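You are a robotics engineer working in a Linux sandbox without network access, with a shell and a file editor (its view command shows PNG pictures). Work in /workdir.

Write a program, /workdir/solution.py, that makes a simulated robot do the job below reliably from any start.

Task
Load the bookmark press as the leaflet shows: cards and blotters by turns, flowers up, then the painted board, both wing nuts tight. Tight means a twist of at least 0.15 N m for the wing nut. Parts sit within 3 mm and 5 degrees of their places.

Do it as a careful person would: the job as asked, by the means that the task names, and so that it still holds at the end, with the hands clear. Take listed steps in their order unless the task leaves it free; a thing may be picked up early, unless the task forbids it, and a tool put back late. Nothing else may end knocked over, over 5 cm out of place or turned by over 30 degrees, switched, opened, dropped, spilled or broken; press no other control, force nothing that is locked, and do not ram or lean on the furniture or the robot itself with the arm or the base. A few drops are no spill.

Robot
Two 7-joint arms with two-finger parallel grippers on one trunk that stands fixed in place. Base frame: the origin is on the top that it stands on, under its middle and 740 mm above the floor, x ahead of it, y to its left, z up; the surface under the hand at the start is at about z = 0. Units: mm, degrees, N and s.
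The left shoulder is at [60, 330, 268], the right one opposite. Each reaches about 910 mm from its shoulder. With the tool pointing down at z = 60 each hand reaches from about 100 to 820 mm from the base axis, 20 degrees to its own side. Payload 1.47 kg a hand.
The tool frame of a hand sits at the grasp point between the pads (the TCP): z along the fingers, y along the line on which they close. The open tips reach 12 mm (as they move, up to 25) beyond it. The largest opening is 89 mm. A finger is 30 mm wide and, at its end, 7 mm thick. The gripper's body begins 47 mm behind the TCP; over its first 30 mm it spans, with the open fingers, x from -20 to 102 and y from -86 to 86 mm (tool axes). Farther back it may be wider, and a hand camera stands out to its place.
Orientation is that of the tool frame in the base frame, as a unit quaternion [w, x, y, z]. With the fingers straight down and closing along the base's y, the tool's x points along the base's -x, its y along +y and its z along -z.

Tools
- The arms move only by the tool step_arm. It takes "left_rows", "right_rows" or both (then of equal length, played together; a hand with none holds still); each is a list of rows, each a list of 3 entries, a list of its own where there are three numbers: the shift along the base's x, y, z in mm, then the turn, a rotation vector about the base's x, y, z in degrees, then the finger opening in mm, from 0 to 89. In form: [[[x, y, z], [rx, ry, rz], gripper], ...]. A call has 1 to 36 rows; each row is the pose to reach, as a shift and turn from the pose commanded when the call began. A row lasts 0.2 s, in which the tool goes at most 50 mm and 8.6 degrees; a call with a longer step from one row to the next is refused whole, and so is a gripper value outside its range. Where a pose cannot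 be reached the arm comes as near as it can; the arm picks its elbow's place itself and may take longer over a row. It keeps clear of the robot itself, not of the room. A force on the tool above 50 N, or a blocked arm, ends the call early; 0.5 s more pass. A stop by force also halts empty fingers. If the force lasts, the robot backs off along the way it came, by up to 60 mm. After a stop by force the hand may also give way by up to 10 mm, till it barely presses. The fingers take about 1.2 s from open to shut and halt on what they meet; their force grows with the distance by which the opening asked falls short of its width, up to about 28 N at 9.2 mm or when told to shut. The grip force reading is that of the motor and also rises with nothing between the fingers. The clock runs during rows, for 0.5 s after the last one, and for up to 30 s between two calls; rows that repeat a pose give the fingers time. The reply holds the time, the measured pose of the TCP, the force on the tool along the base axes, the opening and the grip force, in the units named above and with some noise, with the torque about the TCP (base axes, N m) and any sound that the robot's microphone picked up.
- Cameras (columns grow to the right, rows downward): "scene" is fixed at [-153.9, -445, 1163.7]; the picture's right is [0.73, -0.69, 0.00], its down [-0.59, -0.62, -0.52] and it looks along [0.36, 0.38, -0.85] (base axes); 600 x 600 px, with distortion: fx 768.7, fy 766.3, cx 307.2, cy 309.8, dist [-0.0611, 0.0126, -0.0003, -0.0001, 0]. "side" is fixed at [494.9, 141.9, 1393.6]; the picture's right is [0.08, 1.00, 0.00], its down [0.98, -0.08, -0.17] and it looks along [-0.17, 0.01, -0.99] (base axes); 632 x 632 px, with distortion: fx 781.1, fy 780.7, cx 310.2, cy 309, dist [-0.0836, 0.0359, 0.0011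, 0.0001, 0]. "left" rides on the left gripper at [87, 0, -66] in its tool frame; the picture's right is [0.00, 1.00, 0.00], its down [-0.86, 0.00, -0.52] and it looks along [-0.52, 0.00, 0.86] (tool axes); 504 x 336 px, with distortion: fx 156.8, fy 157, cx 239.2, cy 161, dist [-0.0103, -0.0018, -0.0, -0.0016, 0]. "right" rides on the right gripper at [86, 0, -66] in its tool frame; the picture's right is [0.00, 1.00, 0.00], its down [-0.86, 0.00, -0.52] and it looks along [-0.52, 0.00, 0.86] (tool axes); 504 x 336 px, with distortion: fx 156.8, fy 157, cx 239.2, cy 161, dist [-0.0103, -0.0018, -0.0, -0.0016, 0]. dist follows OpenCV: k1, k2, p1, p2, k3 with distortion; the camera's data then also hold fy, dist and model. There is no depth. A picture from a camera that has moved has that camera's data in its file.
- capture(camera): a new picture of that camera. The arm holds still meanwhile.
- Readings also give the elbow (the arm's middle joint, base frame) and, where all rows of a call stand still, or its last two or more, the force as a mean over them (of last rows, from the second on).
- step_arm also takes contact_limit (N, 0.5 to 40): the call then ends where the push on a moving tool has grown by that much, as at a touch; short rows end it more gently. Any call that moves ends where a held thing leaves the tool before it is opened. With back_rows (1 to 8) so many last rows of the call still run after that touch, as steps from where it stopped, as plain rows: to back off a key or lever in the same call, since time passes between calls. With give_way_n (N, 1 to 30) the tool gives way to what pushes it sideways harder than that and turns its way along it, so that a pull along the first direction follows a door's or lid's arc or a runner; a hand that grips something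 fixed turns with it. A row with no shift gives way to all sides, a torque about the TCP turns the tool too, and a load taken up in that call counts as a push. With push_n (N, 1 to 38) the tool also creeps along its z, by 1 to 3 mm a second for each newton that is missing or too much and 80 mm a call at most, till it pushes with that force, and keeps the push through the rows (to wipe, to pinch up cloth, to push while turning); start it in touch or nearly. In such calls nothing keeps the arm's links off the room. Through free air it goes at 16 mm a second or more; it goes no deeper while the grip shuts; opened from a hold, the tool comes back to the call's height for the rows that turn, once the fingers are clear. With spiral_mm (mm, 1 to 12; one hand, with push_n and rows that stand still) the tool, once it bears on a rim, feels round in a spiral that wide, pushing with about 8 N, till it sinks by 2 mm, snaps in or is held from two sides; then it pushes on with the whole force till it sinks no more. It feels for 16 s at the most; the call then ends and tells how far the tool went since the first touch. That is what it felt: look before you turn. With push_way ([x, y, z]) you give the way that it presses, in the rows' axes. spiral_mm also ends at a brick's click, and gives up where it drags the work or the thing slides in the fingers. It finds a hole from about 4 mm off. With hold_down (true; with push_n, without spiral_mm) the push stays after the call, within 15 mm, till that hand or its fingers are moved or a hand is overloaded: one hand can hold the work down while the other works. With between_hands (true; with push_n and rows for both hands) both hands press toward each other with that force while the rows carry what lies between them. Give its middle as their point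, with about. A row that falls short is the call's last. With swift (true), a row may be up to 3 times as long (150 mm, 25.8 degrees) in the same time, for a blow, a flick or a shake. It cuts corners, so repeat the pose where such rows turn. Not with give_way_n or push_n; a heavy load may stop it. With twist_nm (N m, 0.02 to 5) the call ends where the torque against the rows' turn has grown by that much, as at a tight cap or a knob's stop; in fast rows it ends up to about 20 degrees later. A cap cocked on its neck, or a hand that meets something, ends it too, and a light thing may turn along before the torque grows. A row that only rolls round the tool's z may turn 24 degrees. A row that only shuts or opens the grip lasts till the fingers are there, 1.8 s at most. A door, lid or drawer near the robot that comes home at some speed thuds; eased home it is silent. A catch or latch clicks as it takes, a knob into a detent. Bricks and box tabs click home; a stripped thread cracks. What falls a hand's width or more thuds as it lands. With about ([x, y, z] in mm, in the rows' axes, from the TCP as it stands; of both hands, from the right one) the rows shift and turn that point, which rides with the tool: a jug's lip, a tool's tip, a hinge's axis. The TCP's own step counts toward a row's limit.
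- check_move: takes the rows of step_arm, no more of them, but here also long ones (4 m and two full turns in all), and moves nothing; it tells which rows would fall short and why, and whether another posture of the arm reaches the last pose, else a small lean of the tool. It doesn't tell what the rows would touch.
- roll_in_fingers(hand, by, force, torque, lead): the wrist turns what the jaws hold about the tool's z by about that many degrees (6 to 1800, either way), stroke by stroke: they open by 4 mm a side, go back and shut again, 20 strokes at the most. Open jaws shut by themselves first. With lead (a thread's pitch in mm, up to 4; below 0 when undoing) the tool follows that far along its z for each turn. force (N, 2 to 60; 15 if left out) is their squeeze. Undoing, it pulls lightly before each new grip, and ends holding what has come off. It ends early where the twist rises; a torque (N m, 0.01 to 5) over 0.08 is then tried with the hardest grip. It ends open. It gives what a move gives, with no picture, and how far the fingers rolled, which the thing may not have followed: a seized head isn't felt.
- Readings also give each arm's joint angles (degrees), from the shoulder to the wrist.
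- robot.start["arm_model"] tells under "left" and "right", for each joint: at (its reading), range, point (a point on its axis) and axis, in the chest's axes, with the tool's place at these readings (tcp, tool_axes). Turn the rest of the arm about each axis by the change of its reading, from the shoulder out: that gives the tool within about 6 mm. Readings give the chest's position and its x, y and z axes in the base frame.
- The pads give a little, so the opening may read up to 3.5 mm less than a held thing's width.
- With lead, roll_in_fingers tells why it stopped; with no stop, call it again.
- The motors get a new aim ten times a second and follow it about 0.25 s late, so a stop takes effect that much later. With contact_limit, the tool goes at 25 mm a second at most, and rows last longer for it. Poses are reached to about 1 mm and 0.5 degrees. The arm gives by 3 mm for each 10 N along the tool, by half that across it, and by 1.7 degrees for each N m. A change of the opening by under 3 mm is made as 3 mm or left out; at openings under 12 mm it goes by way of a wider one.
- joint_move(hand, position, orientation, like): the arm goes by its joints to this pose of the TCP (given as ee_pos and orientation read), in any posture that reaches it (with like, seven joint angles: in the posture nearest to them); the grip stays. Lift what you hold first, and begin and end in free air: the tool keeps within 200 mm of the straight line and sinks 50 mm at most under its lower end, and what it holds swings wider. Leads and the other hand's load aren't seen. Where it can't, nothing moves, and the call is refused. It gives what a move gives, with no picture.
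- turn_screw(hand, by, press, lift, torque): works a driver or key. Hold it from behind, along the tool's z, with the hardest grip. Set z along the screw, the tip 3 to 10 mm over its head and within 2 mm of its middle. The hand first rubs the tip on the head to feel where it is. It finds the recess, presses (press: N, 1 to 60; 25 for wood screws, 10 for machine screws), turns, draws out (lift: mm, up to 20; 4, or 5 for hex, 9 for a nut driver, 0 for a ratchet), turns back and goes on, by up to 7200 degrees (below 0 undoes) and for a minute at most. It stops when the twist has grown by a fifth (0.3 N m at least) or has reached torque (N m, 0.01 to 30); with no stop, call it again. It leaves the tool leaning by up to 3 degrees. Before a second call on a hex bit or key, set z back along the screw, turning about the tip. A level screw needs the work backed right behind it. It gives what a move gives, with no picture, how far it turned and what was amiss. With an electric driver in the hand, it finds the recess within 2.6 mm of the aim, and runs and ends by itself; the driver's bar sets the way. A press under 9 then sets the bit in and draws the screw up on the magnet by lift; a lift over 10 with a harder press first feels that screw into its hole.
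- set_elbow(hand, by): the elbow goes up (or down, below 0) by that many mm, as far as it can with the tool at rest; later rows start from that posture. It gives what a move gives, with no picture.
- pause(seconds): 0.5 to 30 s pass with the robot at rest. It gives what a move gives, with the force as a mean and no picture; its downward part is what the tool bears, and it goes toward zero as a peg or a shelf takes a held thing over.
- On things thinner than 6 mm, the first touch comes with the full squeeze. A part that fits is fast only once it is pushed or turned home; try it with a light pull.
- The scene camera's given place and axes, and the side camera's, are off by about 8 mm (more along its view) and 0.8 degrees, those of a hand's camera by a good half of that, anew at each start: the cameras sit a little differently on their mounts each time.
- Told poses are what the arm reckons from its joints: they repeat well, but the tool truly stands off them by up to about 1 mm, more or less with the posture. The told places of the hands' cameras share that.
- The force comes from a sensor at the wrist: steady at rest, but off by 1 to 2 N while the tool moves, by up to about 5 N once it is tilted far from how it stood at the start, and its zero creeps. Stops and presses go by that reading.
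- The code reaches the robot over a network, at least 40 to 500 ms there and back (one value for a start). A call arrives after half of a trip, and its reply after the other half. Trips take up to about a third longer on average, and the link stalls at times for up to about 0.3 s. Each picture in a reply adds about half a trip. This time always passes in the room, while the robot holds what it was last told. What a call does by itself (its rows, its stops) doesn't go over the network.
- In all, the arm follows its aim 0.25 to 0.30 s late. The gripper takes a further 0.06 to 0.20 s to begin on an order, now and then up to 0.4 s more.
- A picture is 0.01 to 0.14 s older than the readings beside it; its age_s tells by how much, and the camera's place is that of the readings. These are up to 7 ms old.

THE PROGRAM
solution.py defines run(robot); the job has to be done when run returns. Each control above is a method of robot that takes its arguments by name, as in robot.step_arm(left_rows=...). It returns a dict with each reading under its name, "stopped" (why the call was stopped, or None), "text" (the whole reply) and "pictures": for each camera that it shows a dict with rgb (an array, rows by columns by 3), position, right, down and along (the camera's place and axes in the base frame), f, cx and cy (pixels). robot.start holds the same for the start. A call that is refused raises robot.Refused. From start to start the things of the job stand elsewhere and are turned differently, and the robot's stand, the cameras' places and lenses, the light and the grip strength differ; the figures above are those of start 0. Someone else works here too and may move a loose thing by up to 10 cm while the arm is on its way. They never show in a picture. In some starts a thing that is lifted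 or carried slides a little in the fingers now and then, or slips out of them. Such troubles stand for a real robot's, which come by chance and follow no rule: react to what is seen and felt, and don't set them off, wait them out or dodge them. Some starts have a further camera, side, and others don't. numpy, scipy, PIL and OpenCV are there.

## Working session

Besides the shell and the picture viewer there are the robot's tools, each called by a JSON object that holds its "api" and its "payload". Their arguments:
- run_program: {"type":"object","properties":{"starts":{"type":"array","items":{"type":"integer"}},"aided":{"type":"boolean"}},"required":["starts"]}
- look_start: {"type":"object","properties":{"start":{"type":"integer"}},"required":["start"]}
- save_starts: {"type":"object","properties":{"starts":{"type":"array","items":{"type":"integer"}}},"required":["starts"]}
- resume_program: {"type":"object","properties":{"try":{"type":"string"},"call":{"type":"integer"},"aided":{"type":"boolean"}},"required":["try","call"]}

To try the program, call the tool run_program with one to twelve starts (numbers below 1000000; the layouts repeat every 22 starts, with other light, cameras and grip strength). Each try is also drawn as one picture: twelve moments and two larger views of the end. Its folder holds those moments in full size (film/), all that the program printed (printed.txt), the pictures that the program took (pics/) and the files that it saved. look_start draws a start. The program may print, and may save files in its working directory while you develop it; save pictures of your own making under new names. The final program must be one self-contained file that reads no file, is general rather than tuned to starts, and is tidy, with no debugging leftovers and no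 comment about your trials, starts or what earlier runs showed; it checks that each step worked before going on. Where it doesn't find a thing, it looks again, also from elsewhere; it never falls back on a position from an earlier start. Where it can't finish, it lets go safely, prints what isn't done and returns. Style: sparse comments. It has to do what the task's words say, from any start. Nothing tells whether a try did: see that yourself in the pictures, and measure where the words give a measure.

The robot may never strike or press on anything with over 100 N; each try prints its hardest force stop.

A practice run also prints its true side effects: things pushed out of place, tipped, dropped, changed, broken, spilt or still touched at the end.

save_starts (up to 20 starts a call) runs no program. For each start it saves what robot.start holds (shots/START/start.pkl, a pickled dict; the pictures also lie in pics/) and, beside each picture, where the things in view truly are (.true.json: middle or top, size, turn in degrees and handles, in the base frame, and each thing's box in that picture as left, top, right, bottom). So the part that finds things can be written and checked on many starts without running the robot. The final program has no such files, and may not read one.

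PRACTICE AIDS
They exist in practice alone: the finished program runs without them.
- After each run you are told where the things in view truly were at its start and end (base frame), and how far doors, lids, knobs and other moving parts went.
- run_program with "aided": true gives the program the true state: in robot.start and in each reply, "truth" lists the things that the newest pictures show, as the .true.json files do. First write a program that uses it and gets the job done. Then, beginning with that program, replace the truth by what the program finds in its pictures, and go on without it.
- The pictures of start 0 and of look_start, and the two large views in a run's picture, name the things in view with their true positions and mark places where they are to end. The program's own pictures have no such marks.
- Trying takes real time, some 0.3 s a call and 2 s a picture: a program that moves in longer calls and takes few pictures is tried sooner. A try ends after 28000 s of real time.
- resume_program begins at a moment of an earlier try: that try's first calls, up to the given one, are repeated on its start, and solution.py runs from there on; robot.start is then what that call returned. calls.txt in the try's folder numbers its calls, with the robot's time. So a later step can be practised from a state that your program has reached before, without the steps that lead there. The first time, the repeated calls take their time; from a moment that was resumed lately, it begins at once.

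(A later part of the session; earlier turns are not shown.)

```bash
cd /workdir && cat dev/src/e_room.py dev/src/f_arm.py
```

```text
# ---------------------------------------------------------------- the room

LEAFLET_HALF_WIDTH, LEAFLET_DEPTH, LEAFLET_HEIGHT = 210.0, 190.0, 270.0
WALL_GAP = 250.0
MAP_LOW, MAP_HIGH = (-60, -780), (720, 780)


class Room:
    """The table, and what the arms have to keep clear of. Until it is seen, the worst is assumed."""

    def __init__(self, start):
        shoulders = [np.add(start["arm_model"][side]["point"][0], start["chest position"]) for side in ("left", "right")]
        self.pillars = np.vstack([np.zeros(3)] + shoulders) * [1, 1, 0]
        self.wall = min(-640.0, start["right_ee_pos"][1] - 140)
        self.sides = (-390.0, 390.0)
        self.leaflet_foot, self.leaflet_middle, self.leaflet_half = 460.0, 0.0, 1000.0
        self.press = None
        self.points = cells(MAP_LOW, MAP_HIGH, 4)
        self.bare = np.zeros(self.points.shape[:2], bool)

    def learn(self, shots):
        seen = mosaic(shots, self.points)
        xs, ys = self.points[:, 0, 0], self.points[0, :, 1]
        top = seen[(xs > 0) & (xs < 400)][..., [TABLE, TRAY]].sum(-1).mean(0)
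        parts = ndimage.label(ndimage.grey_closing(top, 9) > 0.15)[0]
        self.sides = tuple(ys[parts == parts[np.abs(ys).argmin()]][[0, -1]])
        self.wall = min(self.wall, max(self.sides[0], -640) - WALL_GAP)

        paper = ndimage.uniform_filter(seen[..., GREY], (10, int(LEAFLET_HALF_WIDTH / 2)))
        step = (np.roll(paper, -5, 0) - np.roll(paper, 5, 0)) * ((xs > 400) & (xs < 630))[:, None]
        if step.max() > 0.4:
            self.leaflet_foot, self.leaflet_middle, _ = self.points[np.unravel_index(step.argmax(), step.shape)]
            self.leaflet_half = LEAFLET_HALF_WIDTH + 10
        self.bare = (seen[..., TABLE] > 0.6) & self.on_table(self.points)
        dbg('room', self.sides, self.wall, self.leaflet_foot, self.leaflet_middle, step.max())

    def on_table(self, points):
        x, y = points[..., 0], points[..., 1]
        beside_leaflet = np.abs(y - self.leaflet_middle) > self.leaflet_half
        return ((y > self.sides[0] + 10) & (y < self.sides[1] - 10) & (x > -40)
                & (x < self.leaflet_foot - 15 + beside_leaflet * (LEAFLET_DEPTH - 15))
                & (length(points[..., None, :2] - self.pillars[:, :2]).min(-1) > 72))

    def free_radius(self, points, taken):
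        """How far the bare table reaches round each point."""
        free = self.bare.copy()
        for pose, is_sheet in taken:
            free &= sheet_distance(pose, self.points) > 0 if is_sheet else length(self.points[..., :2] - pose[:2]) > 24
        radius = 4 * ndimage.distance_transform_edt(free).astype(np.float32)
        return sample(radius, ((points[..., :2] - MAP_LOW) / 4)[..., ::-1])

    def clearance(self, points):
        x, y, z = np.moveaxis(points, -1, 0)
        leaflet = np.maximum.reduce([0.85 * (self.leaflet_foot - 10 - x) + 0.52 * z, z - LEAFLET_HEIGHT,
                                     np.abs(y - self.leaflet_middle) - self.leaflet_half])
        post, *columns = self.pillars
        return np.minimum.reduce([leaflet, self.leaflet_foot + LEAFLET_DEPTH - 20 - x, y - self.wall,
                                  segment_distance(points, post, post + 120 * UP) - 42,
                                  segment_distance(points, post + [-30, 0, 140], post + [-200, 0, 750]) - 35]
                                 + [segment_distance(points, foot, foot + 268 * UP) - np.clip(45 + z / 4, 60, 74) for foot in columns])


# ---------------------------------------------------------------- the arms

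# x, y, z and radius in the hand's frame
HAND_BALLS = np.array([[0, 0, -6, 20], [0, 55, 0, 20], [0, -55, 0, 20], [0, 58, 65, 24], [0, -58, 65, 24],
                       [0, 0, 90, 42], [-92, 0, 75, 25], [0, 0, 170, 45], [0, 0, 247, 50]], float)
SHEET_BALLS = np.array([[80, 0, -15, 34], [-80, 0, -15, 34]], float)
JOINT_RESERVE = np.array([5, 3, 5, 1, 5, 5, 10])
OTHER_ARM_RADIUS = 125.0
CRUISE, SHEET_CRUISE = 105.0, 85.0
WIDE_OPEN = 89.0
REST = {"left": offset(330, 600, 330, -135), "right": offset(385, -515, 330, 150)}


class Linkage:
    """Kinematics of one arm, for many joint sets at once."""

    def __init__(self, model, chest):
        self.at = np.array(model["at"], float)
        self.low, self.high = np.array(model["range"], float).T
        self.axis = unit(np.array(model["axis"], float))
        self.point = np.array(list(model["point"]) + [model["tcp"]], float) + chest
        self.hand = np.array(model["tool_axes"], float).T @ DOWNWARD
        self.shoulder = self.point[0]
        self.cross = np.array([np.cross(np.eye(3), a) for a in self.axis])

    def forward(self, joints):
        """Places of the joints and the TCP, axes of the joints, axes of the hand."""
        angle = np.radians(joints - self.at)[:, :, None, None]
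        own = np.eye(3) + np.sin(angle) * self.cross + (1 - np.cos(angle)) * (self.cross @ self.cross)
        frame = np.eye(3)
        places, axes = [np.tile(self.shoulder, (len(joints), 1))], []
        for k in range(7):
            frame = frame @ own[:, k]
            axes.append(frame @ self.axis[k])
            places.append(places[-1] + frame @ (self.point[k + 1] - self.point[k]))
        return np.stack(places, 1), np.stack(axes, 1), frame @ self.hand

    def follow(self, joints, poses, rounds):
        """Moves the joints by the least amount to the poses."""
        goal = axes_of(poses)
        for _ in range(rounds):
            places, axes, hand = self.forward(joints)
            error = np.hstack([(poses[:, :3] - places[:, 7]) / 300, np.cross(hand, goal, axis=1).sum(2) / 2])
            jacobian = np.concatenate([np.cross(axes, places[:, 7:] - places[:, :7]) / 300, axes], 2)
            normal = jacobian.swapaxes(1, 2) @ jacobian + 1e-3 * np.eye(6)
            step = np.degrees(jacobian @ np.linalg.solve(normal, error[:, :, None]))[:, :, 0]
            joints = joints + step / np.maximum(1, np.abs(step).max(1, keepdims=True) / 25)
        return joints

    def natural(self, poses):
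        """Joints for the poses with the elbow up."""
        azimuth = bearing(poses[:, :3] + 200 * axes_of(poses)[:, :, 2] - self.shoulder)
        joints = np.tile([0.0, -15, 0, 130, 0, 65, 0], (len(poses), 1))
        joints[:, 0] = azimuth * np.sign(self.axis[0, 2])
        joints[:, 6] = wrap(poses[:, 3] - azimuth - 180) * -np.sign(self.axis[0, 2])
        joints = self.follow(joints, poses, 8)
        joints[:, 6] = wrap(joints[:, 6])
        return joints


def between(poses, step, turn=7.5):
    """The poses along straight lines through the given ones, without the first."""
    parts = []
    for a, b in zip(poses, poses[1:]):
        count = np.ceil(max(length(b[:3] - a[:3]) / step, length(b[3:] - a[3:]) / turn))
        parts.extend(np.linspace(a, b, int(count) + 1)[1:])
    return np.array(parts or poses[-1:])


def rows_for(start, poses, gap):
    turns = Rotation.from_matrix(axes_of(poses) @ axes_of(start).T).as_rotvec(degrees=True)
    turns -= 360 * unit(turns) * (np.abs(poses[:, 3:4] - start[3] - turns[:, 2:]) > 180)
    return [[shift, turn, float(gap)] for shift, turn in zip((poses - start)[:, :3].tolist(), turns.tolist())]


class Arm:
    def __init__(self, robot, side, room):
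        self.robot, self.side, self.room = robot, side, room
        self.sign = 1 if side == "left" else -1
        self.links = Linkage(robot.start["arm_model"][side], robot.start["chest position"])
        self.rest = REST[side]
        self.rest_joints = self.links.natural(self.rest[None])[0]
        self.resting_line = self.links.forward(self.rest_joints[None])[0][0, [0, 2, 4, 6, 7]]
        self.other = None
        self.sag, self.idle_twist = np.zeros(3), 0.0
        self.mount, self.gains, self.calibrated = np.zeros(6), np.ones(3, np.float32), False
        self.asked_gap, self.load, self.held = WIDE_OPEN, None, None
        self.note(robot.start)

    def note(self, reply):
        w, x, y, z = reply[self.side + "_orientation"]
        self.pose = pose_of(np.array(reply[self.side + "_ee_pos"], float),
                            Rotation.from_quat([x, y, z, w]).as_matrix() @ DOWNWARD)
        self.aim = self.pose
        self.joints = np.array(reply[self.side + "_joint angles"], float)
        self.gap = reply[self.side + "_finger_gap"]
        self.force, self.twist = np.array(reply[self.side + "_ft_force"]), reply[self.side + "_moment"][2]

    def play(self, rows, **options):
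        """One call of step_arm. Rows count from the commanded pose, so that is kept track of as the aim."""
        shift, turn, _ = rows[-1]
        aim = pose_of(self.aim[:3] + shift, Rotation.from_rotvec(turn, degrees=True).as_matrix() @ axes_of(self.aim))
        reply = self.robot.step_arm(**{self.side + "_rows": rows}, **options)
        self.note(reply)
        miss = relative(aim, self.pose)
        if not reply["stopped"] and "push_n" in options:
            self.aim = np.r_[aim[:2], self.pose[2] - 0.4 * self.force[2], aim[3:]]
        elif not reply["stopped"] and length(miss) < 2.5:
            self.aim = compose(aim, 0.2 * miss * np.repeat([any(shift), length(turn) > 1e-6], 3))
        dbg(' ', self.side[0], reply['time_s'], self.pose, self.gap, reply[self.side + '_ft_force'], self.twist, options or '', (reply['stopped'] or '')[:100], [k for k in reply if 'reach' in k or 'sound' in k or 'heard' in k] or '')
        return reply["stopped"]

    def unwrapped(self, pose):
        return np.r_[pose[:3], self.aim[3] + wrap(pose[3] - self.aim[3]), pose[4:]]

    def run(self, poses, **options):
        """Plays the poses, one a row; tells why it was stopped, if it was."""
        start = self.aim
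        for part in np.array_split(poses, np.ceil(len(poses) / 23)):
            stopped = self.play(rows_for(start, part, self.asked_gap), **options)
            if stopped:
                return stopped
            start = part[-1]
        return None

    def follow(self, poses):
        stopped = self.run(poses)
        miss = relative(poses[-1], self.pose)
        if stopped or length(miss[:3]) > 8 or length(miss[3:]) > 4:
            raise Trouble(f"the {self.side} hand did not arrive ({stopped or 'out of reach'})")

    def move(self, pose, step=45):
        self.follow(between([self.aim, self.unwrapped(pose)], step))

    def rise(self, by, step=45):
        self.move(self.aim + offset(z=by), step)

    def sink(self, z, step=2.0, limit=3):
        """Goes straight down to the height; tells whether it touched something on the way."""
        goal = np.r_[self.aim[:2], z, self.aim[3:]]
        return bool(self.run(between([self.aim, goal], step), contact_limit=limit))

    def stay(self, rows, **options):
        self.run(np.tile(self.aim, (rows, 1)), **options)

    def grip(self, gap):
        if gap != self.asked_gap or abs(gap - self.gap) > 3:
            self.asked_gap = gap
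            self.stay(1)

    def shoot(self):
        picture = self.robot.capture(camera=self.side)["pictures"][self.side]
        dbg('shot', keep(picture, self))
        return Shot(picture, self.gains, self.mount, self.pose, self.gap, self.room.pillars)

    def margins(self, poses, with_sheet):
        """How far, in about mm, the arm stays from obstacles and from where it would halt; and its joints."""
        joints = self.links.natural(poses)
        places, _, hand = self.links.forward(joints)
        balls = np.vstack([HAND_BALLS, SHEET_BALLS]) if with_sheet else HAND_BALLS
        elbow, wrist = places[:, 3:4], places[:, 4:5]
        centres = np.concatenate([to_world(poses, balls[:, :3]), wrist, (wrist + elbow) / 2], 1)
        radii = np.r_[balls[:, 3], 55, 55]
        clear = self.room.clearance(centres)
        if self.room.press is not None:
            at_work = sheet_distance(self.room.press, poses[:, None, :3]) < 0
            off_press = np.maximum(sheet_distance(self.room.press, centres), centres[..., 2] - BOLT_TOP - 12)
            off_press[:, len(HAND_BALLS):len(balls)] += 15
            clear = np.minimum(clear, off_press + 1000 * at_work)
        line = self.other.resting_line
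        apart = segment_distance(centres[:, :, None], line[:-1], line[1:]).min(2) - OTHER_ARM_RADIUS
        slack = np.minimum(joints - self.links.low, self.links.high - joints) - JOINT_RESERVE
        missed = (length(places[:, 7] - poses[:, :3]) > 3) | (np.abs(hand - axes_of(poses)).max((1, 2)) > 0.03)
        own = np.minimum.reduce([(apart - radii).min(1), (slack * [1, 1, 1, 6, 1, 1, 1]).min(1),
                                 joints[:, 3] - 35, 2 * joints[:, 5] + 10])
        return (clear - radii).min(1), own - 1000 * missed, joints

    def strain(self, poses, with_sheet=False):
        """A cost for each pose that grows near obstacles, and is infinite where the arm can't go."""
        room, own, _ = self.margins(poses.reshape(-1, 6), with_sheet)
        strain = np.exp(-np.clip(np.minimum(room, own), -20, 100) / 12)
        return np.where((room > 0) & (own > -15), strain, np.inf).reshape(poses.shape[:-1])

    def can_follow(self, path):
        path = path + (self.unwrapped(path[0]) - path[0])
        checked = path[np.abs(path[:, 3] - self.aim[3]) < 320]
        rows = rows_for(self.aim, checked[::-(len(checked) // 36 + 1)][::-1], self.asked_gap)
        return f"{self.side} hand would fall short" not in self.robot.check_move(**{self.side + "_rows": rows})

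    def route(self, goal, above, insist=False):
        """Poses that lead to just above the goal, from where it can be reached; or None."""
        ways, with_sheet = [], self.load in THICKNESS
        cruise = SHEET_CRUISE if with_sheet else CRUISE
        near = self.unwrapped(goal)
        for end in (near, near - offset(yaw=360 * np.sign(near[3] - self.aim[3]))):
            first, last = (p + offset(z=max(0, cruise - p[2])) for p in (self.aim, end + offset(z=above)))
            out, back = (offset(350, *p[1:4]) for p in (first, last))
            for vias in ([], [out], [back], [out, back]):
                path = between([self.aim, first, *vias, last, end + offset(z=above)], 45)
                room, own, joints = self.margins(np.vstack([self.pose, path]), with_sheet)
                wrist = np.unwrap(np.r_[self.joints[6], joints[:, 6]], period=360)
                if insist or room.min() > min(0, room[0]) - 10:
                    cost = 5 * np.exp(-np.maximum(-30, own) / 15).sum() + 5 * np.exp(-room / 8).sum()
                    ways.append((cost + len(path) + 300 * (abs(wrist[-1]) > 180), np.vstack([path, end])))
        paths = [path for _, path in sorted(ways, key=lambda way: way[0])]
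        for path in paths:
            if self.can_follow(path):
                return path[:-1]
        dbg('no route', self.side, goal, len(paths), self.joints)
        return paths[0][:-1] if insist else None

    def approach(self, goals, costs=0, above=0):
        """Goes to, or to just above, the cheapest of the goals that it can reach; tells which."""
        self.other.park()
        way = length(goals[:, :3] - self.pose[:3]) / 1500 + np.abs(wrap(goals[:, 3] - self.pose[3])) / 600
        costs = costs + way + self.strain(goals, self.load in THICKNESS)
        for _ in range(3):
            k, path = self.cheapest_route(goals, costs.copy(), above)
            if path is not None:
                self.follow(path)
                if self.mend_posture():
                    return k
            self.unwind()
        raise Trouble(f"the {self.side} hand finds no way there")

    def cheapest_route(self, goals, costs, above):
        for _ in range(min(8, np.isfinite(costs).sum())):
            k = costs.argmin()
            path = self.route(goals[k], above)
            if path is not None:
                return k, path
            costs += 2 * (length(relative(goals[k], goals)) < 25)
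            costs[k] = np.inf
        return None, None

    def mend_posture(self):
        """Raises the elbow; tells whether the joints of an upright hand are then as planned."""
        _, own, planned = self.margins(self.pose[None], False)
        now, best = self.links.forward(np.vstack([self.joints, planned]))[0][:, 3, 2]
        dbg('  elbow', self.joints, best - now)
        if best - now > 8 and own[0] > 10:
            with suppress(self.robot.Refused):
                self.note(self.robot.set_elbow(hand=self.side, by=float(best - now)))
                dbg('  raised', self.joints, self.pose)
        return length(self.pose[4:]) > 10 or np.abs(self.joints - planned).max() < 90

    def unwind(self):
        """Brings the joints back to their usual posture, high over the middle of the table."""
        pose = offset(345, 45 * self.sign, 330, 135 * self.sign)
        self.run(self.route(pose, 0, insist=True))
        dbg('unwind', self.side, self.joints)
        if length(self.pose[:3] - pose[:3]) < 50:
            self.set_joints(self.links.natural(pose[None])[0])

    def set_joints(self, joints):
        change = np.abs(joints - self.joints).max()
        stages = np.linspace(self.joints, joints, int(change / 50 + 0.5) + 1)[1:]
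        for stage in stages:
            places, _, hand = self.links.forward(stage[None])
            x, y, z, w = Rotation.from_matrix(hand[0] @ DOWNWARD).as_quat().tolist()
            with suppress(self.robot.Refused):
                self.note(self.robot.joint_move(hand=self.side, position=places[0, 7].tolist(),
                                                orientation=[w, x, y, z], like=stage.tolist()))
            dbg('  joints', stage, self.joints)

    def park(self):
        if length(relative(self.rest, self.pose)) > 15:
            if abs(self.joints[4]) > 100:
                self.unwind()
            self.run(self.route(self.rest, 0, insist=True))
            if abs(self.joints[4]) < 60 and length(self.pose[:3] - self.rest[:3]) < 50:
                self.set_joints(self.rest_joints)

    def views(self, points, count, heights, pitches=(0,), yaw=None, turning=0.0):
        """Pictures of the points from different sides, near the yaw if one is given."""
        self.grip(WIDE_OPEN)
        middle = points.mean(0)
        span = np.arange(-150, 151, 25) if np.ptp(points, axis=0).max() > 100 else np.arange(-90, 91, 18)
        x, y, z, turn, pitch = grid(span, span, heights, np.arange(0, 360, 20), pitches).T
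        hands = offset(middle[0] + x, middle[1] + y, z, turn + (yaw or 0), pitch)
        hands[:, :2] -= (axes_of(hands) @ LENS)[:, :2]
        eyes = to_world(hands, LENS[None])
        local = to_local(hands, points)
        ahead, aside, up = np.moveaxis(local - LENS, -1, 0)
        unseen = (ahead < 0.17 * up) | (np.abs(aside) > 0.6 * ahead - up) | hidden_by_hand(local, self.gap)
        for pillar in self.room.pillars:
            unseen |= segment_distance(pillar[:2], eyes[..., :2], points[:, :2]) < 62
        sight = unit(eyes[:, 0] - middle)
        costs = 8 * unseen.mean(1) + length(eyes - points).mean(1) / 150 + 3 * (1 - sight[:, 2])
        if yaw is not None:
            costs += np.abs(wrap(turn)) / 50
        if self.room.press is not None:
            costs[(z < 75 + pitch) & (sheet_distance(self.room.press, hands[:, :3]) < 60)] = np.inf
        order = np.argsort(costs)[:2500]
        order = order[np.isfinite(self.strain(hands[order]))][:900]
        hands, sight, unseen, costs = hands[order], sight[order], unseen[order], costs[order]
        shots = []
        for _ in range(count):
            k = self.approach(hands, costs)
            shots.append(self.shoot())
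            costs += 1.5 * np.exp(-(length(sight - sight[k]) / 0.45) ** 2) + 12 * (unseen & unseen[k]).mean(1)
            costs += turning * np.exp(-(wrap(hands[:, 3] - hands[k, 3]) / 60) ** 2)
        return shots
```

```bash
cd /workdir && cat dev/src/g_job.py
```

```text
# ---------------------------------------------------------------- the job

SHEET_OPEN, SHEET_GRIP, SHEET_HOLD = 66.0, 51.0, 2 * HALF_WIDTH
TIP_DEPTH = {"base": 12.0, "card": 9.0, "daisy": 8.0, "fern": 8.0, "board": 9.0}
# grasps in a sheet's frame: both ways round, from its middle toward the camera's end, the last one leaning
GRASPS = compose(offset(yaw=[[0], [180]]), offset(np.r_[-4:-75:-10, -74], pitch=[0] * 8 + [-20])).reshape(-1, 6)
GRASP_COSTS = length(GRASPS[:, :2]) / 60 - GRASPS[:, 4] / 25
SURVEY = ((330, 480, 235), (340, 250, 235), (310, 20, 235), (190, 30, 170))
WING_GRIP_HEIGHT, NUT_OPEN = 34.0, 46.0
STEEPEST_PITCH, LOWEST_PITCH = 65.0, -29.0
TIGHT, TIGHT_ENOUGH = 0.28, 0.2


class Job:
    def __init__(self, robot):
        self.room = Room(robot.start)
        self.refused = robot.Refused
        self.arms = left, right = [Arm(robot, side, self.room) for side in ("left", "right")]
        left.other, right.other = right, left
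        self.layers, self.layers_wanted = 0, 0
        self.sheets, self.nuts = {}, []
        self.surveys, self.stale, self.setbacks = 0, True, 0
        self.origin, self.stray = None, None
        self.started = set()
        self.random = np.random.default_rng(0)

    def steps(self):
        yield "finding the press and making room for the hands", self.ready_press
        yield "taking the painted board off the blotters", self.clear_blotters
        for number in range(1, len(STACK)):
            yield f"layer {number} ({STACK[number]})", partial(self.load_layer, number)
        for name, end in (("first", -1), ("second", 1)):
            yield f"the {name} wing nut", partial(self.fasten, end)

    def persist(self, step, tries=8):
        for self.setbacks in range(tries):
            try:
                self.let_go()
                if self.stale:
                    self.survey()
                return step()
            except (Trouble, self.refused) as trouble:
                dbg('TROUBLE', trouble)
                if self.setbacks == tries - 1:
                    raise
                print(f"Looking again: {trouble}.")
                self.stale = True

    def whim(self, *shape):
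        """Random costs that grow with each setback, so that a failed choice isn't made again and again."""
        return 0.6 * self.setbacks * self.random.random(shape)

    def let_go(self):
        """Puts down whatever a hand still holds."""
        for arm in self.arms:
            if arm.load:
                arm.stay(3)
            if arm.load and self.holds(arm):
                if arm.load == "nut":
                    arm.approach(self.nut_spots(arm, np.arange(0, 360, 45)) + offset(z=70))
                    arm.sink(20)
                else:
                    self.set_aside(arm, back=True)
            if arm.load or arm.asked_gap < NUT_OPEN:
                self.release(arm, max(NUT_OPEN, arm.gap + 18))

    @staticmethod
    def holds(arm):
        return arm.gap > arm.asked_gap + 1.5

    def release(self, arm, gap):
        if arm.load in THICKNESS:
            self.stray = arm.load, offset(*arm.pose[:2], 25, arm.pose[3])
        arm.load = None
        arm.grip(min(gap, WIDE_OPEN))
        arm.rise(30, 15)

    # ------------------------------------------------------------ finding things

    def survey(self):
        """Looks over the whole table, each time from other places."""
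        shots = []
        for arm in sorted(self.arms, key=lambda arm: -length(arm.pose[:3] - arm.rest[:3])):
            arm.park()
            arm.grip(WIDE_OPEN)
            own = []
            for x, y, z in SURVEY:
                shifts = self.random.uniform(-1, 1, (12, 6)) * [25, 25, 15, 12, 5, 0]
                arm.approach(offset(x, arm.sign * y, z, arm.sign * -95, 22) + shifts, np.arange(12) / 20)
                own.append(arm.shoot())
            if not self.surveys:
                arm.gains[:] = colour_gains(own[1:])
            shots += own
        self.surveys += 1
        self.room.learn(shots)
        spotted = {kind: [pose for pose in spot_sheets(shots, kind, top, MAP_LOW, MAP_HIGH, 7) if self.room.on_table(pose)]
                   for kind, top in (("base", 14), ("card", 22), ("daisy", 20), ("fern", 20), ("board", 28))}
        uncovered = self.find_press(spotted[STACK[self.layers]])
        self.sheets = {kind: [pose for pose in spotted[kind] if sheet_distance(self.room.press, pose[None, :3]) > -15]
                       for kind in STACK[self.layers + 1:]}
        if self.stray and self.stray[0] in self.sheets:
            kind, place = self.stray
            self.sheets[kind].sort(key=lambda pose: length(pose[:2] - place[:2]))
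            self.sheets[kind] = self.sheets[kind] + [place] if uncovered else [self.room.press + offset(z=8)]
        points = cells(MAP_LOW, MAP_HIGH, 2, 7)
        allowed = self.room.on_table(points)
        for pose in sum(self.sheets.values(), [self.room.press]):
            allowed &= sheet_distance(pose, points) > 8
        self.nuts = spot_nuts(shots, points, allowed, 8)
        self.stale = not uncovered
        dbg('survey', uncovered, {k: [p[[0, 1, 3]].round().tolist() for p in v] for k, v in self.sheets.items()})

    def handiest(self, place):
        """The arm with more freedom above the place."""
        around = offset(*place[:2], 80, np.arange(0, 360, 30))
        return min(self.arms, key=lambda arm: np.minimum(arm.strain(around), 1.5).sum()
                   + length(place[:2] - arm.links.shoulder[:2]) / 100 + 2 * self.whim())

    def find_press(self, candidates):
        """Tells whether the press shows as it should; if not, it counts as covered where it was last seen."""
        known = self.room.press
        if known is not None:
            candidates = [known] + [pose for pose in candidates if 40 < length(pose[:2] - known[:2]) < 130]
        for pose in candidates[:5]:
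            self.room.press = pose if known is None else offset(*pose[:3], known[3] + wrap(pose[3] - known[3], 180))
            with suppress(Trouble):
                self.measure_press(self.handiest(pose))
                return True
        self.room.press = known
        if known is None or not self.stray:
            raise Trouble("the press is not to be seen")
        return False

    def measure_press(self, arm, count=2, yaw=None):
        """Measures the press as this arm sees it and counts its layers. The first time, also the camera's mount."""
        for _ in range(3):
            guess = self.room.press
            points = to_world(guess, WHOLE_SHEET)
            if arm.calibrated:
                shots = arm.views(points, count, (110, 130, 150), yaw=yaw, turning=1.5 * (yaw is None))
            else:
                shots = arm.views(points, 3, (190,), (0, 20), turning=1.5) + arm.views(points, 4, (75,), turning=1.5)
            for layers in range(self.layers_wanted, self.layers - 1, -1):
                press = fit_press(shots, layers, guess, not arm.calibrated)
                if press is not None:
                    break
            else:
                break
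            dbg('press', arm.side, layers, press, '' if arm.calibrated else arm.mount, truth(arm, 'base'))
            self.room.press, self.layers = press, layers
            if length(relative(guess, press)) < 20:
                arm.calibrated = True
                return press
        raise Trouble("the press is not as it should be")

    # ------------------------------------------------------------ sheets

    @staticmethod
    def sheet_grasps(kind, sheet):
        """The ways to take a sheet by its long edges."""
        sheet = sheet - offset(roll=sheet[..., 5] * (np.abs(sheet[..., 5]) < 6))
        reach = tip_reach(SHEET_HOLD)
        grasps = compose(sheet[..., None, :], GRASPS + offset(z=reach - TIP_DEPTH[kind]))
        tips = to_world(grasps, grid([-PAD_HALF, PAD_HALF], [-HALF_WIDTH, HALF_WIDTH], [-reach]))
        return grasps + offset(z=np.maximum(0, 0.5 - tips[..., 2].min(-1)))

    def grasp_strains(self, arm, kind, sheet):
        return arm.strain(self.sheet_grasps(kind, sheet), True)

    def plan_pick(self, kind, sheet, target=None):
        """The better arm to take a sheet, perhaps to a target, and its cost of each grasp; or None."""
        plans = []
        for arm in self.arms:
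            costs = GRASP_COSTS + self.whim(len(GRASPS)) / 3
            if target is not None:
                costs += np.tile(self.grasp_strains(arm, kind, target).reshape(2, -1).min(0), 2)
            least = (costs + self.grasp_strains(arm, kind, sheet)).min()
            plans.append((least + length(sheet[:2] - arm.links.shoulder[:2]) / 1000 + self.whim(), arm, costs))
        least, arm, costs = min(plans, key=lambda plan: plan[0])
        return (arm, costs) if np.isfinite(least) else None

    def close_in(self, arm, costs, kind, sheet):
        """Measures a sheet from two sides and goes above it; returns its pose and the grasp if it is still there."""
        for _ in range(4):
            yaw = sheet[3] + GRASPS[(costs + self.grasp_strains(arm, kind, sheet)).argmin(), 3]
            shots = arm.views(to_world(sheet, WHOLE_SHEET), 2, (110, 130, 150), yaw=yaw)
            sheet = sheet_near(shots, kind, sheet, self.room.press)
            if sheet is None:
                raise Trouble(f"the {kind} is not where it was")
            dbg('sheet', sheet, truth(arm, kind, sheet))
            if sheet[2] < THICKNESS[kind] + 2:
                sheet[4:] = 0
            grasps = self.sheet_grasps(kind, sheet)
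            prints = to_world(grasps, grid(np.arange(-18, 19, 3), [-41, -34, 34, 41], [-17]))
            blocked = mosaic(shots, prints)[..., [WOOD, YELLOW, PINK]].sum(-1).mean(-1) * (THICKNESS[kind] < 5)
            arm.asked_gap = SHEET_OPEN
            grasp = grasps[arm.approach(grasps, costs + np.minimum(10 * blocked, 1.5), above=45)]
            dbg('grasp', relative(sheet, grasp), blocked)
            again, fit = fit_sheet([arm.shoot()], kind, sheet, FLAT, kind == "base")
            if fit > FAIR_FIT and length(relative(sheet, again)) < 4:
                return sheet, grasp
        raise Trouble(f"the {kind} does not lie still")

    def pick_sheet(self, kind, sheet, plan=None):
        """Lifts a sheet; returns the arm that holds it."""
        plan = plan or self.plan_pick(kind, sheet)
        if plan is None:
            raise Trouble(f"the {kind} is out of reach")
        arm, costs = plan
        for _ in range(4):
            sheet, grasp = self.close_in(arm, costs, kind, sheet)
            self.pinch_sheet(arm, sheet, grasp)
            arm.load, arm.held = kind, relative(arm.pose, sheet)
            if abs(arm.held[3]) > 90:
                arm.held = compose(arm.held, offset(yaw=180))
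            arm.held *= [1, 0, 1, 0, 1, 0]
            if self.holds(arm):
                arm.run(between([arm.aim, arm.aim + offset(z=25)], 10))
            if self.holds(arm):
                self.origin = None if self.stale else sheet
                return arm
            self.release(arm, SHEET_OPEN)
        raise Trouble(f"the {kind} does not stay in the fingers")

    @staticmethod
    def pinch_sheet(arm, sheet, grasp):
        """Shuts the fingers on a sheet's edges. If it lies flat on something, they are pressed down meanwhile."""
        flat = sheet[2] < 7
        arm.move(compose(grasp, offset(z=22)), 20)
        if arm.run(between([arm.aim, arm.unwrapped(grasp + offset(z=2 * flat))], 4), contact_limit=4) or flat:
            arm.stay(6, push_n=5)
            arm.asked_gap = SHEET_GRIP
            arm.stay(6, push_n=8)
        else:
            arm.grip(SHEET_GRIP)

    def sheet_in_hand(self, arm):
        """Measures the held sheet's pose in the hand's frame."""
        kind = arm.load
        if not self.holds(arm):
            raise Trouble(f"the {kind} slipped out")
        shot = arm.shoot()
        for shift in offset([0, 12, -12, 0, 0], pitch=[0, 0, 0, 12, -12]):
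            guess = compose(arm.pose, arm.held * [1, 0, 1, 0, 1, 0] + shift)
            pose, fit = fit_outline([shot], kind, guess, PINCHED)
            if fit > FAIR_FIT:
                arm.held = relative(arm.pose, pose)
                dbg('held', arm.held)
                return arm.held
        raise Trouble(f"the {kind} is askew in the fingers")

    def taken(self):
        sheets = sum(self.sheets.values(), [self.room.press])
        return [(pose, True) for pose in sheets if pose is not None] + [(place, False) for place in self.nuts[:3]]

    def sheet_spots(self, kind, near):
        """Free places on the table for a sheet, and their costs."""
        x, y, yaw = grid(np.arange(100, 600, 20), np.arange(-620, 601, 20), np.arange(0, 180, 15)).T
        spots = offset(x + near[0] % 20, y + near[1] % 20, THICKNESS[kind], yaw + near[3])
        room = self.room.free_radius(to_world(spots, grid(np.arange(-80, 81, 20), [0], [0])), self.taken()).min(1)
        costs = length(spots[:, :2] - near[:2]) / 300 + 3 * np.exp((45 - room) / 15)
        if self.room.press is not None:
            costs += 3 * np.exp(-sheet_distance(self.room.press, spots[:, :3]) / 100)
        order = np.argsort(costs)
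        order = order[room[order] > 42][:900]
        if not len(order):
            raise Trouble(f"there is no free place for the {kind}")
        return spots[order], costs[order]

    def set_aside(self, arm, rate=lambda spots: 0, back=False):
        """Lays the held sheet on the table, or back where it lay; returns where."""
        kind, origin, self.origin = arm.load, self.origin, None
        back &= origin is not None
        spots, costs = (origin[None], 0) if back else self.sheet_spots(kind, compose(arm.pose, arm.held))
        costs = np.tile(costs + rate(spots), 2)
        spots = np.vstack([spots, compose(spots, offset(yaw=180))])
        hands = compose(spots, inverse(arm.held))
        k = arm.approach(hands, costs + 3 * (GRASP_COSTS + self.grasp_strains(arm, kind, spots)).min(-1), above=25)
        if not self.holds(arm):
            raise Trouble(f"the {kind} slipped out")
        arm.sink(hands[k, 2] - 2, 3)
        self.release(arm, SHEET_OPEN)
        self.stray = None
        return spots[k]

    @staticmethod
    def bolt_strains(arm, press, end):
        """Hand poses on a bolt, each with the strain of a clockwise half turn from there."""
        x, y, _ = np.moveaxis(to_world(press, [[end * HOLE_X, 0, 0]]), -1, 0)
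        hands = offset(x, y, BOLT_TOP + WING_GRIP_HEIGHT - 8, np.arange(0, 360, 30))
        strain = arm.strain(hands)
        wrist = arm.links.natural(hands.reshape(-1, 6))[:, 6].reshape(strain.shape)
        midway = np.abs(np.roll(wrist, 3, -1))
        return hands, np.max([np.roll(strain, k, -1) for k in range(7)], 0) + np.where(midway < 75, midway / 1000, np.inf)

    def press_strain(self, presses):
        ways = presses[..., None, :] + offset(z=30, yaw=[0, 180])
        laying = sum(arm.strain(ways, True).min(-1) for arm in self.arms)
        return laying + sum(np.min([self.bolt_strains(arm, presses, end)[1].min(-1) for arm in self.arms], 0)
                            for end in (-1, 1))

    def ready_press(self):
        """Shifts the press, by as little as will do, if it stands too near the robot or the leaflet."""
        def rate(spots):
            far = (length(spots[:, :2] - press[:2]) > 46) | (np.abs(wrap(spots[:, 3] - press[3], 180)) > 20)
            return 3 * self.press_strain(spots) + 3 * far

        press = self.room.press
        dbg('press strain', self.press_strain(press))
        if self.press_strain(press) > 0.8:
            arm = self.pick_sheet("base", press)
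            self.room.bare |= sheet_distance(press, self.room.points) < 8
            self.room.press = None
            arm.calibrated = arm.other.calibrated = False
            self.room.press = self.set_aside(arm, rate)
        for arm in self.arms:
            if not arm.calibrated:
                self.measure_press(arm)

    def loose(self, kind):
        if not self.sheets[kind]:
            raise Trouble(f"no {kind} is to be seen")
        if self.setbacks > 1 and not self.stale:
            self.sheets[kind].insert(0, self.sheets[kind].pop(self.setbacks % min(3, len(self.sheets[kind]))))
        return self.sheets[kind][0]

    def clear_blotters(self):
        board = self.loose("board")
        blotters = self.sheets["daisy"][:1] + self.sheets["fern"][:1]
        apart = len(blotters) == 2 and min(sheet_distance(b, to_world(board, PLAIN_PARTS)).min() for b in blotters) > 30
        if self.stale or not apart and self.room.free_radius(to_world(board, grid([-80, 80], [-42, 42], [0])), []).min() == 0:
            arm = self.pick_sheet("board", board)
            self.sheets["board"] = [self.set_aside(arm)]
            shots = arm.views(to_world(board, PLAIN_PARTS), 1, (200,), (20,))
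            for kind in ("daisy", "fern"):
                self.sheets[kind] = spot_sheets(shots, kind, 20, board[:2] - 330, board[:2] + 330, 1) or self.sheets[kind]

    def load_layer(self, number):
        self.layers_wanted, kind = number, STACK[number]
        if self.layers == number:
            return
        sheet = self.loose(kind)
        target = self.room.press + offset(z=15)
        plan = self.plan_pick(kind, sheet, target)
        if plan is None:
            giver = self.pick_sheet(kind, sheet)
            plan = giver.other, GRASP_COSTS
            sheet = self.set_aside(giver, lambda spots: 3 * self.grasp_strains(giver.other, kind, spots)[:, 0])
        arm, costs = plan
        press = self.sight_press(arm)
        wrists = arm.links.natural(np.vstack([press, self.sheet_grasps(kind, sheet)]))[:, 6]
        self.pick_sheet(kind, sheet, (arm, costs + np.abs(wrists[1:] - wrists[0]) / 300))
        self.sheets[kind].pop(0)
        self.thread_sheet(arm, press)
        self.measure_press(arm, yaw=arm.pose[3])
        if self.layers < number:
            raise Trouble(f"the {kind} is not on the stack")
        self.stray = None

    def sight_press(self, arm):
        """Measures the press from as near as the camera sees a held sheet, so that the errors of both cancel."""
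        flips, lookout = offset(yaw=[0, 180]), offset(-4, 0, 20)
        hands = compose(self.room.press + flips, lookout)
        costs = (arm.strain(hands, True) + np.minimum(arm.strain(hands + offset(z=70)), 2)
                 + np.abs(arm.links.natural(hands)[:, 6]) / 300 + self.whim(2) / 3)
        flip = flips[costs.argmin()]
        if self.stale:
            return self.room.press + flip
        press = self.measure_press(arm, yaw=hands[costs.argmin(), 3]) + flip
        hand = compose(press, lookout)
        arm.approach(hand[None], above=80 - hand[2])
        arm.sink(hand[2], 5)
        seen, fit = fit_outline([arm.shoot()], STACK[self.layers], press, KNOWN, True)
        dbg('sight', relative(press, seen), fit)
        return offset(*seen[:2], press[2], seen[3]) if fit > FAIR_FIT else press

    def thread_sheet(self, arm, press):
        """Brings both holes of the held sheet over the bolts and lets it down on the stack."""
        kind = arm.load
        thickness = THICKNESS[kind]
        over = offset(*press[:2], BOLT_TOP + thickness, press[3])
        arm.approach(compose(over, inverse(arm.held))[None], above=15)
        self.sheet_in_hand(arm)
        for attempt in range(9):
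            trial = over + self.random.normal(0, [0.5, 0.5, 0, 0.25, 0, 0]) * np.sqrt(attempt)
            hand = compose(trial, inverse(arm.held))
            arm.move(hand + offset(z=9), 10)
            tips = to_world(hand, grid([-PAD_HALF, PAD_HALF], [0], [-tip_reach(SHEET_HOLD)]))[:, 2].min()
            lowest = hand[2] - min(tips, BOLT_TOP) + press[2] + 1.5
            arm.sink(max(lowest, hand[2] - 7), 1.5)
            sheet = compose(arm.pose, self.sheet_in_hand(arm))
            dbg('threaded', attempt, relative(over, sheet), truth(arm, kind, sheet), truth(arm, 'base'))
            if to_world(sheet, grid([-HOLE_X, HOLE_X], [0], [-thickness]))[:, 2].max() < BOLT_TOP - 4.5:
                arm.sink(lowest, 4, 5)
                return self.release(arm, SHEET_OPEN)
            arm.rise(10, 5)
        raise Trouble(f"the {kind} does not go over the bolts")
```

```bash
cd /workdir && cat dev/src/h_nuts.py dev/src/z_run.py; cat dev/dbg.py; cat dev/o.sh; cat dev/ed.py
```

```text
    # ------------------------------------------------------------ nuts

    def see_nut(self, arm, near):
        """The pose of the nut near this place, or None, and the relief round it."""
        shots = arm.views(np.r_[near[:2], 6] + grid([-16, 0, 16], [-16, 0, 16], [0]), 3, (75, 95, 115), (0, 20))
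        relief = Relief(shots, near)
        around = relief.at(near[:2] + grid([-12, 0, 12], [-12, 0, 12]))
        floors = [z for z in (0, TRAY_FLOOR) if z in around] or [0, TRAY_FLOOR]
        nut, score = fit_nut(shots, near, 12, floors)
        dbg('nut', arm.side, near, nut, to_world(nut, NUT_MIDDLE)[0], round(score, 2), truth(arm, 'nut', near))
        return nut if score > 0.22 else None, relief

    def find_nut(self):
        while self.nuts:
            place = self.nuts.pop(0)
            nut, relief = self.see_nut(self.handiest(place), place)
            if nut is not None:
                return nut, relief
        raise Trouble("no wing nut is to be seen")

    def nut_spots(self, arm, yaws):
        """A few free places where this arm can work on a nut, each with all the yaws."""
        places = grid(np.arange(160, 600, 15), np.arange(-600, 601, 15), [0])
        room = self.room.free_radius(places, self.taken())
        places, room = places[room > 36], room[room > 36]
        strain = arm.strain(offset(places[:, :1], places[:, 1:2], WING_GRIP_HEIGHT, np.arange(0, 360, 60)))
        costs = (3 * np.minimum(strain, 1.5).mean(1) + length(places - self.room.press[:3]) / 600 + np.exp((36 - room) / 15))
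        spots = []
        for k in np.argsort(costs):
            if costs[k] < costs.min() + 0.8 and all(length(places[k] - spot) > 50 for spot in spots):
                spots.append(places[k])
        if not spots:
            raise Trouble("there is no free place for the nut")
        return np.vstack([offset(*spot, yaws) for spot in spots[:12]])

    def shift_nut(self, worker, nut, relief, daring):
        """Stands a lying nut on its hub if a hand can, else lays it where the worker will be able to."""
        hands, gaps, doubt = nut_grasps(nut, relief.at)
        stands = axes_of(compose(offset(pitch=LOWEST_PITCH), relative(hands, nut)))[:, 2, 2] > 0.9
        costs = doubt + 2.0 * ~stands + daring * self.random.random(len(hands))
        few = np.argsort(costs)[:2500]
        few = few[doubt[few] < 9]
        options = [costs[few] + arm.strain(hands[few]) + 0.5 * (arm is not worker) for arm in self.arms]
        arm = self.arms[np.argmin([option.min(initial=np.inf) for option in options])]
        k = few[arm.approach(hands[few], costs[few], above=40)]
        hand = hands[k]
        dbg('grasp', arm.side, hand, round(gaps[k]), round(doubt[k], 2), stands[k])
        arm.grip(gaps[k])
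        arm.move(hand + offset(z=22), 10)
        if arm.sink(hand[2] + 4, 3) or arm.sink(hand[2] - 1.5, 1):
            arm.rise(1.5 + 0.3 * max(0, arm.force[2]))
        arm.grip(max(0, gaps[k] - 24))
        arm.load = "nut"
        arm.rise(30, 10)
        if not self.holds(arm):
            self.release(arm, NUT_OPEN)
            return to_world(nut, NUT_MIDDLE)[0]

        spots = self.nut_spots(worker, np.arange(0, 360, 15))
        turned = offset(yaw=spots[:, 3], pitch=LOWEST_PITCH if stands[k] else hand[4])
        laid = compose(turned, relative(hand, nut))
        tips = to_world(turned, grid([-PAD_HALF, PAD_HALF], [0], [-tip_reach(arm.gap)]))
        turned[:, :2] = spots[:, :2] - to_world(laid, NUT_MIDDLE)[:, 0, :2]
        turned[:, 2] = -tips[..., 2].min(1)
        next_yaws = bearing(axes_of(laid)[:, None, :, 2]) + [-20, 0, 20]
        costs = 0 if stands[k] else np.minimum(worker.strain(offset(spots[:, :1], spots[:, 1:2], 25, next_yaws, STEEPEST_PITCH)), 2).sum(1)
        place = arm.approach(turned, costs, above=22)
        if arm.sink(turned[place, 2] + 6, 3) or arm.sink(turned[place, 2] + 0.5, 1):
            arm.rise(0.3 * max(0, arm.force[2]))
        self.release(arm, max(NUT_OPEN, arm.gap + 12))
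        return spots[place, :3]

    def take_nut(self, arm, nut):
        """Centres a standing nut by its wing tips, then takes it by the faces of its wings."""
        yaws, turns = grid([90, 270], [-90, 90]).T
        tips = offset(*nut[:2], nut[2] + WING_GRIP_HEIGHT, nut[3] + yaws)
        faces = tips + offset(yaw=turns)
        k = arm.approach(tips, arm.strain(faces) + arm.strain((tips + faces) / 2), above=25)
        arm.grip(NUT_OPEN + 4)
        arm.sink(tips[k, 2] - 3, 4)
        arm.grip(26)
        centred = arm.pose
        if abs(arm.gap - 2 * WING[:, 0].max()) > 2.5:
            raise Trouble("the nut does not stand between the fingers")
        arm.grip(NUT_OPEN + 4)
        arm.move(np.r_[centred[:2], faces[k, 2:]])
        arm.grip(0)
        arm.load = "nut"
        arm.held = relative(arm.pose, np.r_[centred[:2], nut[2], arm.pose[3:]])
        dbg('taken', arm.held, truth(arm, 'nut', nut))
        arm.rise(30, 10)

    @staticmethod
    def on_wings(arm):
        return abs(arm.gap - 2 * WING_HALF) < 1.5

    @staticmethod
    def go_over_bolt(arm, hands, strains):
        """Goes above one of the poses from which a half turn is free; returns it."""
        for _ in range(3):
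            k = arm.approach(hands, 3 * strains, above=22)
            if arm.can_follow(hands[k] + offset(z=-4, yaw=np.arange(3, -184, -31))):
                return hands[k]
            strains[k] = np.inf
        raise Trouble(f"the {arm.side} hand has no room to turn")

    def start_nut(self, arm, end):
        """Sets the held nut on the bolt's tip and turns it till a light pull shows it to be fast."""
        hands, strains = self.bolt_strains(arm, self.room.press, end)
        hands[:, 2] = BOLT_TOP
        hand = self.go_over_bolt(arm, compose(hands, inverse(arm.held)), strains)
        arm.sag = np.zeros(3)
        for spiral in (0, 4, 7):
            arm.move(hand + offset(z=7), 10)
            if not self.on_wings(arm):
                raise Trouble("the nut slipped")
            arm.stay(3)
            free = arm.force[2]
            arm.sink(hand[2] - 6, 1)
            dbg('on bolt', arm.pose - hand, truth(arm, 'nut', hand), truth(arm, 'base'))
            if spiral:
                arm.stay(3, push_n=6, spiral_mm=spiral)
            start = np.r_[arm.pose[:2] if spiral else hand[:2], hand[2] - 2, hand[3:]]
            arm.load = None
            self.started.add(end)
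            self.turn_nut(arm, start, 180, 5, 22, twist_nm=0.08)
            arm.move(np.r_[start[:2], arm.pose[2] + 5, arm.aim[3:]], 2)
            arm.stay(3)
            dbg('pull', free - arm.force[2], truth(arm, 'nut', hand), truth(arm, 'base'))
            if free - arm.force[2] > 0.6:
                arm.rise(-5, 2)
                return start
            arm.load = "nut"
            self.started.remove(end)
            arm.rise(10)
        raise Trouble("the nut does not catch the thread")

    @staticmethod
    def turn_nut(arm, start, by, push, step, **options):
        """Turns clockwise under a push. The push bends the arm aside, which is learnt and made up for."""
        shift = ((start - arm.aim)[:3] - push * arm.sag) * [1, 1, 0]
        yaws = np.r_[0, np.linspace(0, -by, int(np.ceil(by / step)) + 1), [-by] * 2]
        stopped = arm.play([[shift.tolist(), [0, 0, yaw], 0] for yaw in yaws.tolist()], push_n=push, **options)
        if not stopped and push >= 10:
            arm.sag += 0.4 * ((arm.pose - start)[:3] - 0.15 * arm.force) / push
        return stopped

    def find_wings(self, arm, start):
        """Takes the wings of a nut on the bolt, near this pose; returns the pose that does, or None."""
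        for above, yaw in grid([1.5, 4.5], [0, -60, -120]):
            hand = start + offset(z=above, yaw=yaw)
            arm.move(hand)
            arm.idle_twist += (arm.twist - arm.idle_twist) / 3
            arm.grip(0)
            if self.on_wings(arm):
                return hand
            arm.grip(NUT_OPEN)
        return None

    def regrip(self, arm, start):
        """Lets go of the wings and takes them again half a turn back."""
        arm.asked_gap = NUT_OPEN
        arm.run(np.tile(np.r_[start[:2], arm.pose[2] + 1, arm.aim[3:]], (4, 1)))
        back = (start[3] - arm.aim[3] + 90) % 360 - 90
        arm.play([[[0, 0, 0], [0, 0, yaw], NUT_OPEN] for yaw in np.linspace(0, back, 10)[1:].tolist()])
        if self.find_wings(arm, start) is None:
            raise Trouble("the nut is not on the bolt")

    def screw_down(self, arm, start):
        """Turns the nut down by half turns, pressing so that the loose press doesn't turn along."""
        strokes, twists = 0, None
        while strokes < 20:
            left = 180 - ((start[3] - arm.aim[3] + 90) % 360 - 90)
            if left < 5:
                if twists:
                    self.ease_off(arm, start)
                strokes += 1
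                self.regrip(arm, start + offset(z=-min(6, strokes / 2)))
            elif twists is None:
                twists = [] if self.turn_nut(arm, start, left, 10, 22, twist_nm=0.08) else None
                dbg('stroke', strokes, arm.sag, truth(arm, 'nut', start), truth(arm, 'board'))
            else:
                self.turn_nut(arm, start, min(left, 8), 34, 3)
                twists.append(arm.twist - arm.idle_twist)
                dbg('tighten', twists[-1], truth(arm, 'nut', start), truth(arm, 'board'))
                if twists[-1] >= TIGHT or len(twists) > 2 and min(twists[-3:]) >= TIGHT_ENOUGH:
                    self.ease_off(arm, start)
                    return self.release(arm, NUT_OPEN)
                if len(twists) > 12 or len(twists) > 4 and twists[-1] < 0.08:
                    twists = None
        self.ease_off(arm, start)
        raise Trouble("the nut does not get tight")

    @staticmethod
    def ease_off(arm, start):
        ends = [arm.aim, np.r_[start[:2], arm.aim[2:]]]
        arm.run(np.linspace(*ends, 4)[[1, 2, 3, 3, 3, 3, 3, 3]], push_n=2)

    def fasten(self, end):
        def screwing_arm(place):
            return min(self.arms, key=lambda arm: self.bolt_strains(arm, self.room.press, end)[1].min()
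                       + length(place[:2] - arm.links.shoulder[:2]) / 1000 + self.whim())

        if end in self.started:
            arm = screwing_arm(self.room.press)
            hands, strains = self.bolt_strains(arm, self.measure_press(arm, 3), end)
            start = self.go_over_bolt(arm, hands, strains)
            arm.grip(NUT_OPEN)
            if self.find_wings(arm, start) is not None:
                return self.screw_down(arm, start + offset(z=5))
            self.started.remove(end)
        nut, relief = self.find_nut()
        arm = screwing_arm(nut)
        self.measure_press(arm, 3)
        for attempt in range(8):
            place = self.shift_nut(arm, nut, relief, 0.5 * max(0, attempt - 1)) if nut[5] else nut[:3]
            nut, relief = self.see_nut(arm, place)
            if nut is None:
                raise Trouble("the nut is not where it should be")
            if nut[5] == 0:
                self.take_nut(arm, nut)
                return self.screw_down(arm, self.start_nut(arm, end))
        raise Trouble("the nut does not stand up")


def run(robot):
    job = Job(robot)
    steps = list(job.steps())
    try:
        while steps:
            dbg('STEP', steps[0][0])
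            job.persist(steps[0][1])
            steps.pop(0)
        print("The press is loaded and both wing nuts are tight.")
    except (Trouble, robot.Refused) as trouble:
        print(f"Stopped: {trouble}. Not done: {', '.join(name for name, _ in steps)}.")
    for finish in (job.let_go, job.arms[0].park, job.arms[1].park):
        try:
            finish()
        except (Trouble, robot.Refused) as trouble:
            print(f"Could not clear a hand: {trouble}.")


import pickle as _pk, time as _tm, os as _os
_out=[None]; _n=[0]; _t0=_tm.time()
np.set_printoptions(suppress=True,precision=2,linewidth=250,legacy='1.25')
def dbg(*a):
    if _out[0] is None: _out[0]=open('out.txt','w',buffering=1)
    if a[0]=='STEP': a+=('real',round(_tm.time()-_t0))
    print(*[' '.join(str(x).split()) if not isinstance(x,str) else x for x in a],file=_out[0])
def keep(picture,arm):
    _n[0]+=1
    p=dict(picture); p['rgb']=cv2.imencode('.png',np.asarray(p['rgb']))[1]
    with open('shots.pkl','ab') as f: _pk.dump((p,arm.gains,arm.mount,arm.pose,arm.gap,arm.load in THICKNESS,arm.side,_T[0]),f)
    return _n[0]-1
_T=[[]]
def truth(arm,name,near=None):
    t=[t for t in _T[0] if name in t['name'] and 'tray' not in t['name']]
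    if near is not None: t.sort(key=lambda t:np.linalg.norm(np.array(t['centre'][:2])-near[:2]))
    return ('T',t[0]['centre'],t[0]['yaw'],t[0]['tilt']) if t else ''
class _Spy:
    def __init__(s,r): s.r=r; s.start=r.start; s.Refused=r.Refused
    def __getattr__(s,n):
        def f(**k):
            r=getattr(s.r,n)(**k)
            if r.get('truth'): _T[0]=r['truth']
            if n=='check_move' and 'short' in r['text']: dbg('  check',r['text'][r['text'].find('('):][:90])
            return r
        return f
_run=run
def run(robot): _run(_Spy(robot))
#!/bin/bash
# o.sh run pattern before after [max]
grep -v '^  elbow\|check (\|^spot\|^no route' /workdir/runs/$1/out.txt | sed -e 's/stopped in row/STOP/; s/ (\(left\|right\) hand)//; s/the force on the tool changed.*/touch/; s/; the commanded.*//; s/contact_limit/cl/' | awk '/^shot/{printf " #%s",$2; next}{printf "\n%s",$0}' | grep -m ${5:-1} -B $3 -A $4 -- "$2" | cut -c1-200
import glob
def rep(a,b,n=1):
    hits=[(f,open(f).read()) for f in sorted(glob.glob('/workdir/dev/src/*.py'))]
    c=sum(s.count(a) for f,s in hits)
    assert c==n or (n==0 and c>0),(c,a)
    for f,s in hits:
        if a in s: open(f,'w').write(s.replace(a,b))
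def cut(a,b,new):
    for f in sorted(glob.glob('/workdir/dev/src/*.py')):
        s=open(f).read()
        if a in s:
            assert s.count(a)==1,a
            i=s.index(a); j=len(s) if b is None else s.index(b,i+1); open(f,'w').write(s[:i]+new+s[j:]); return
    assert 0,a
```

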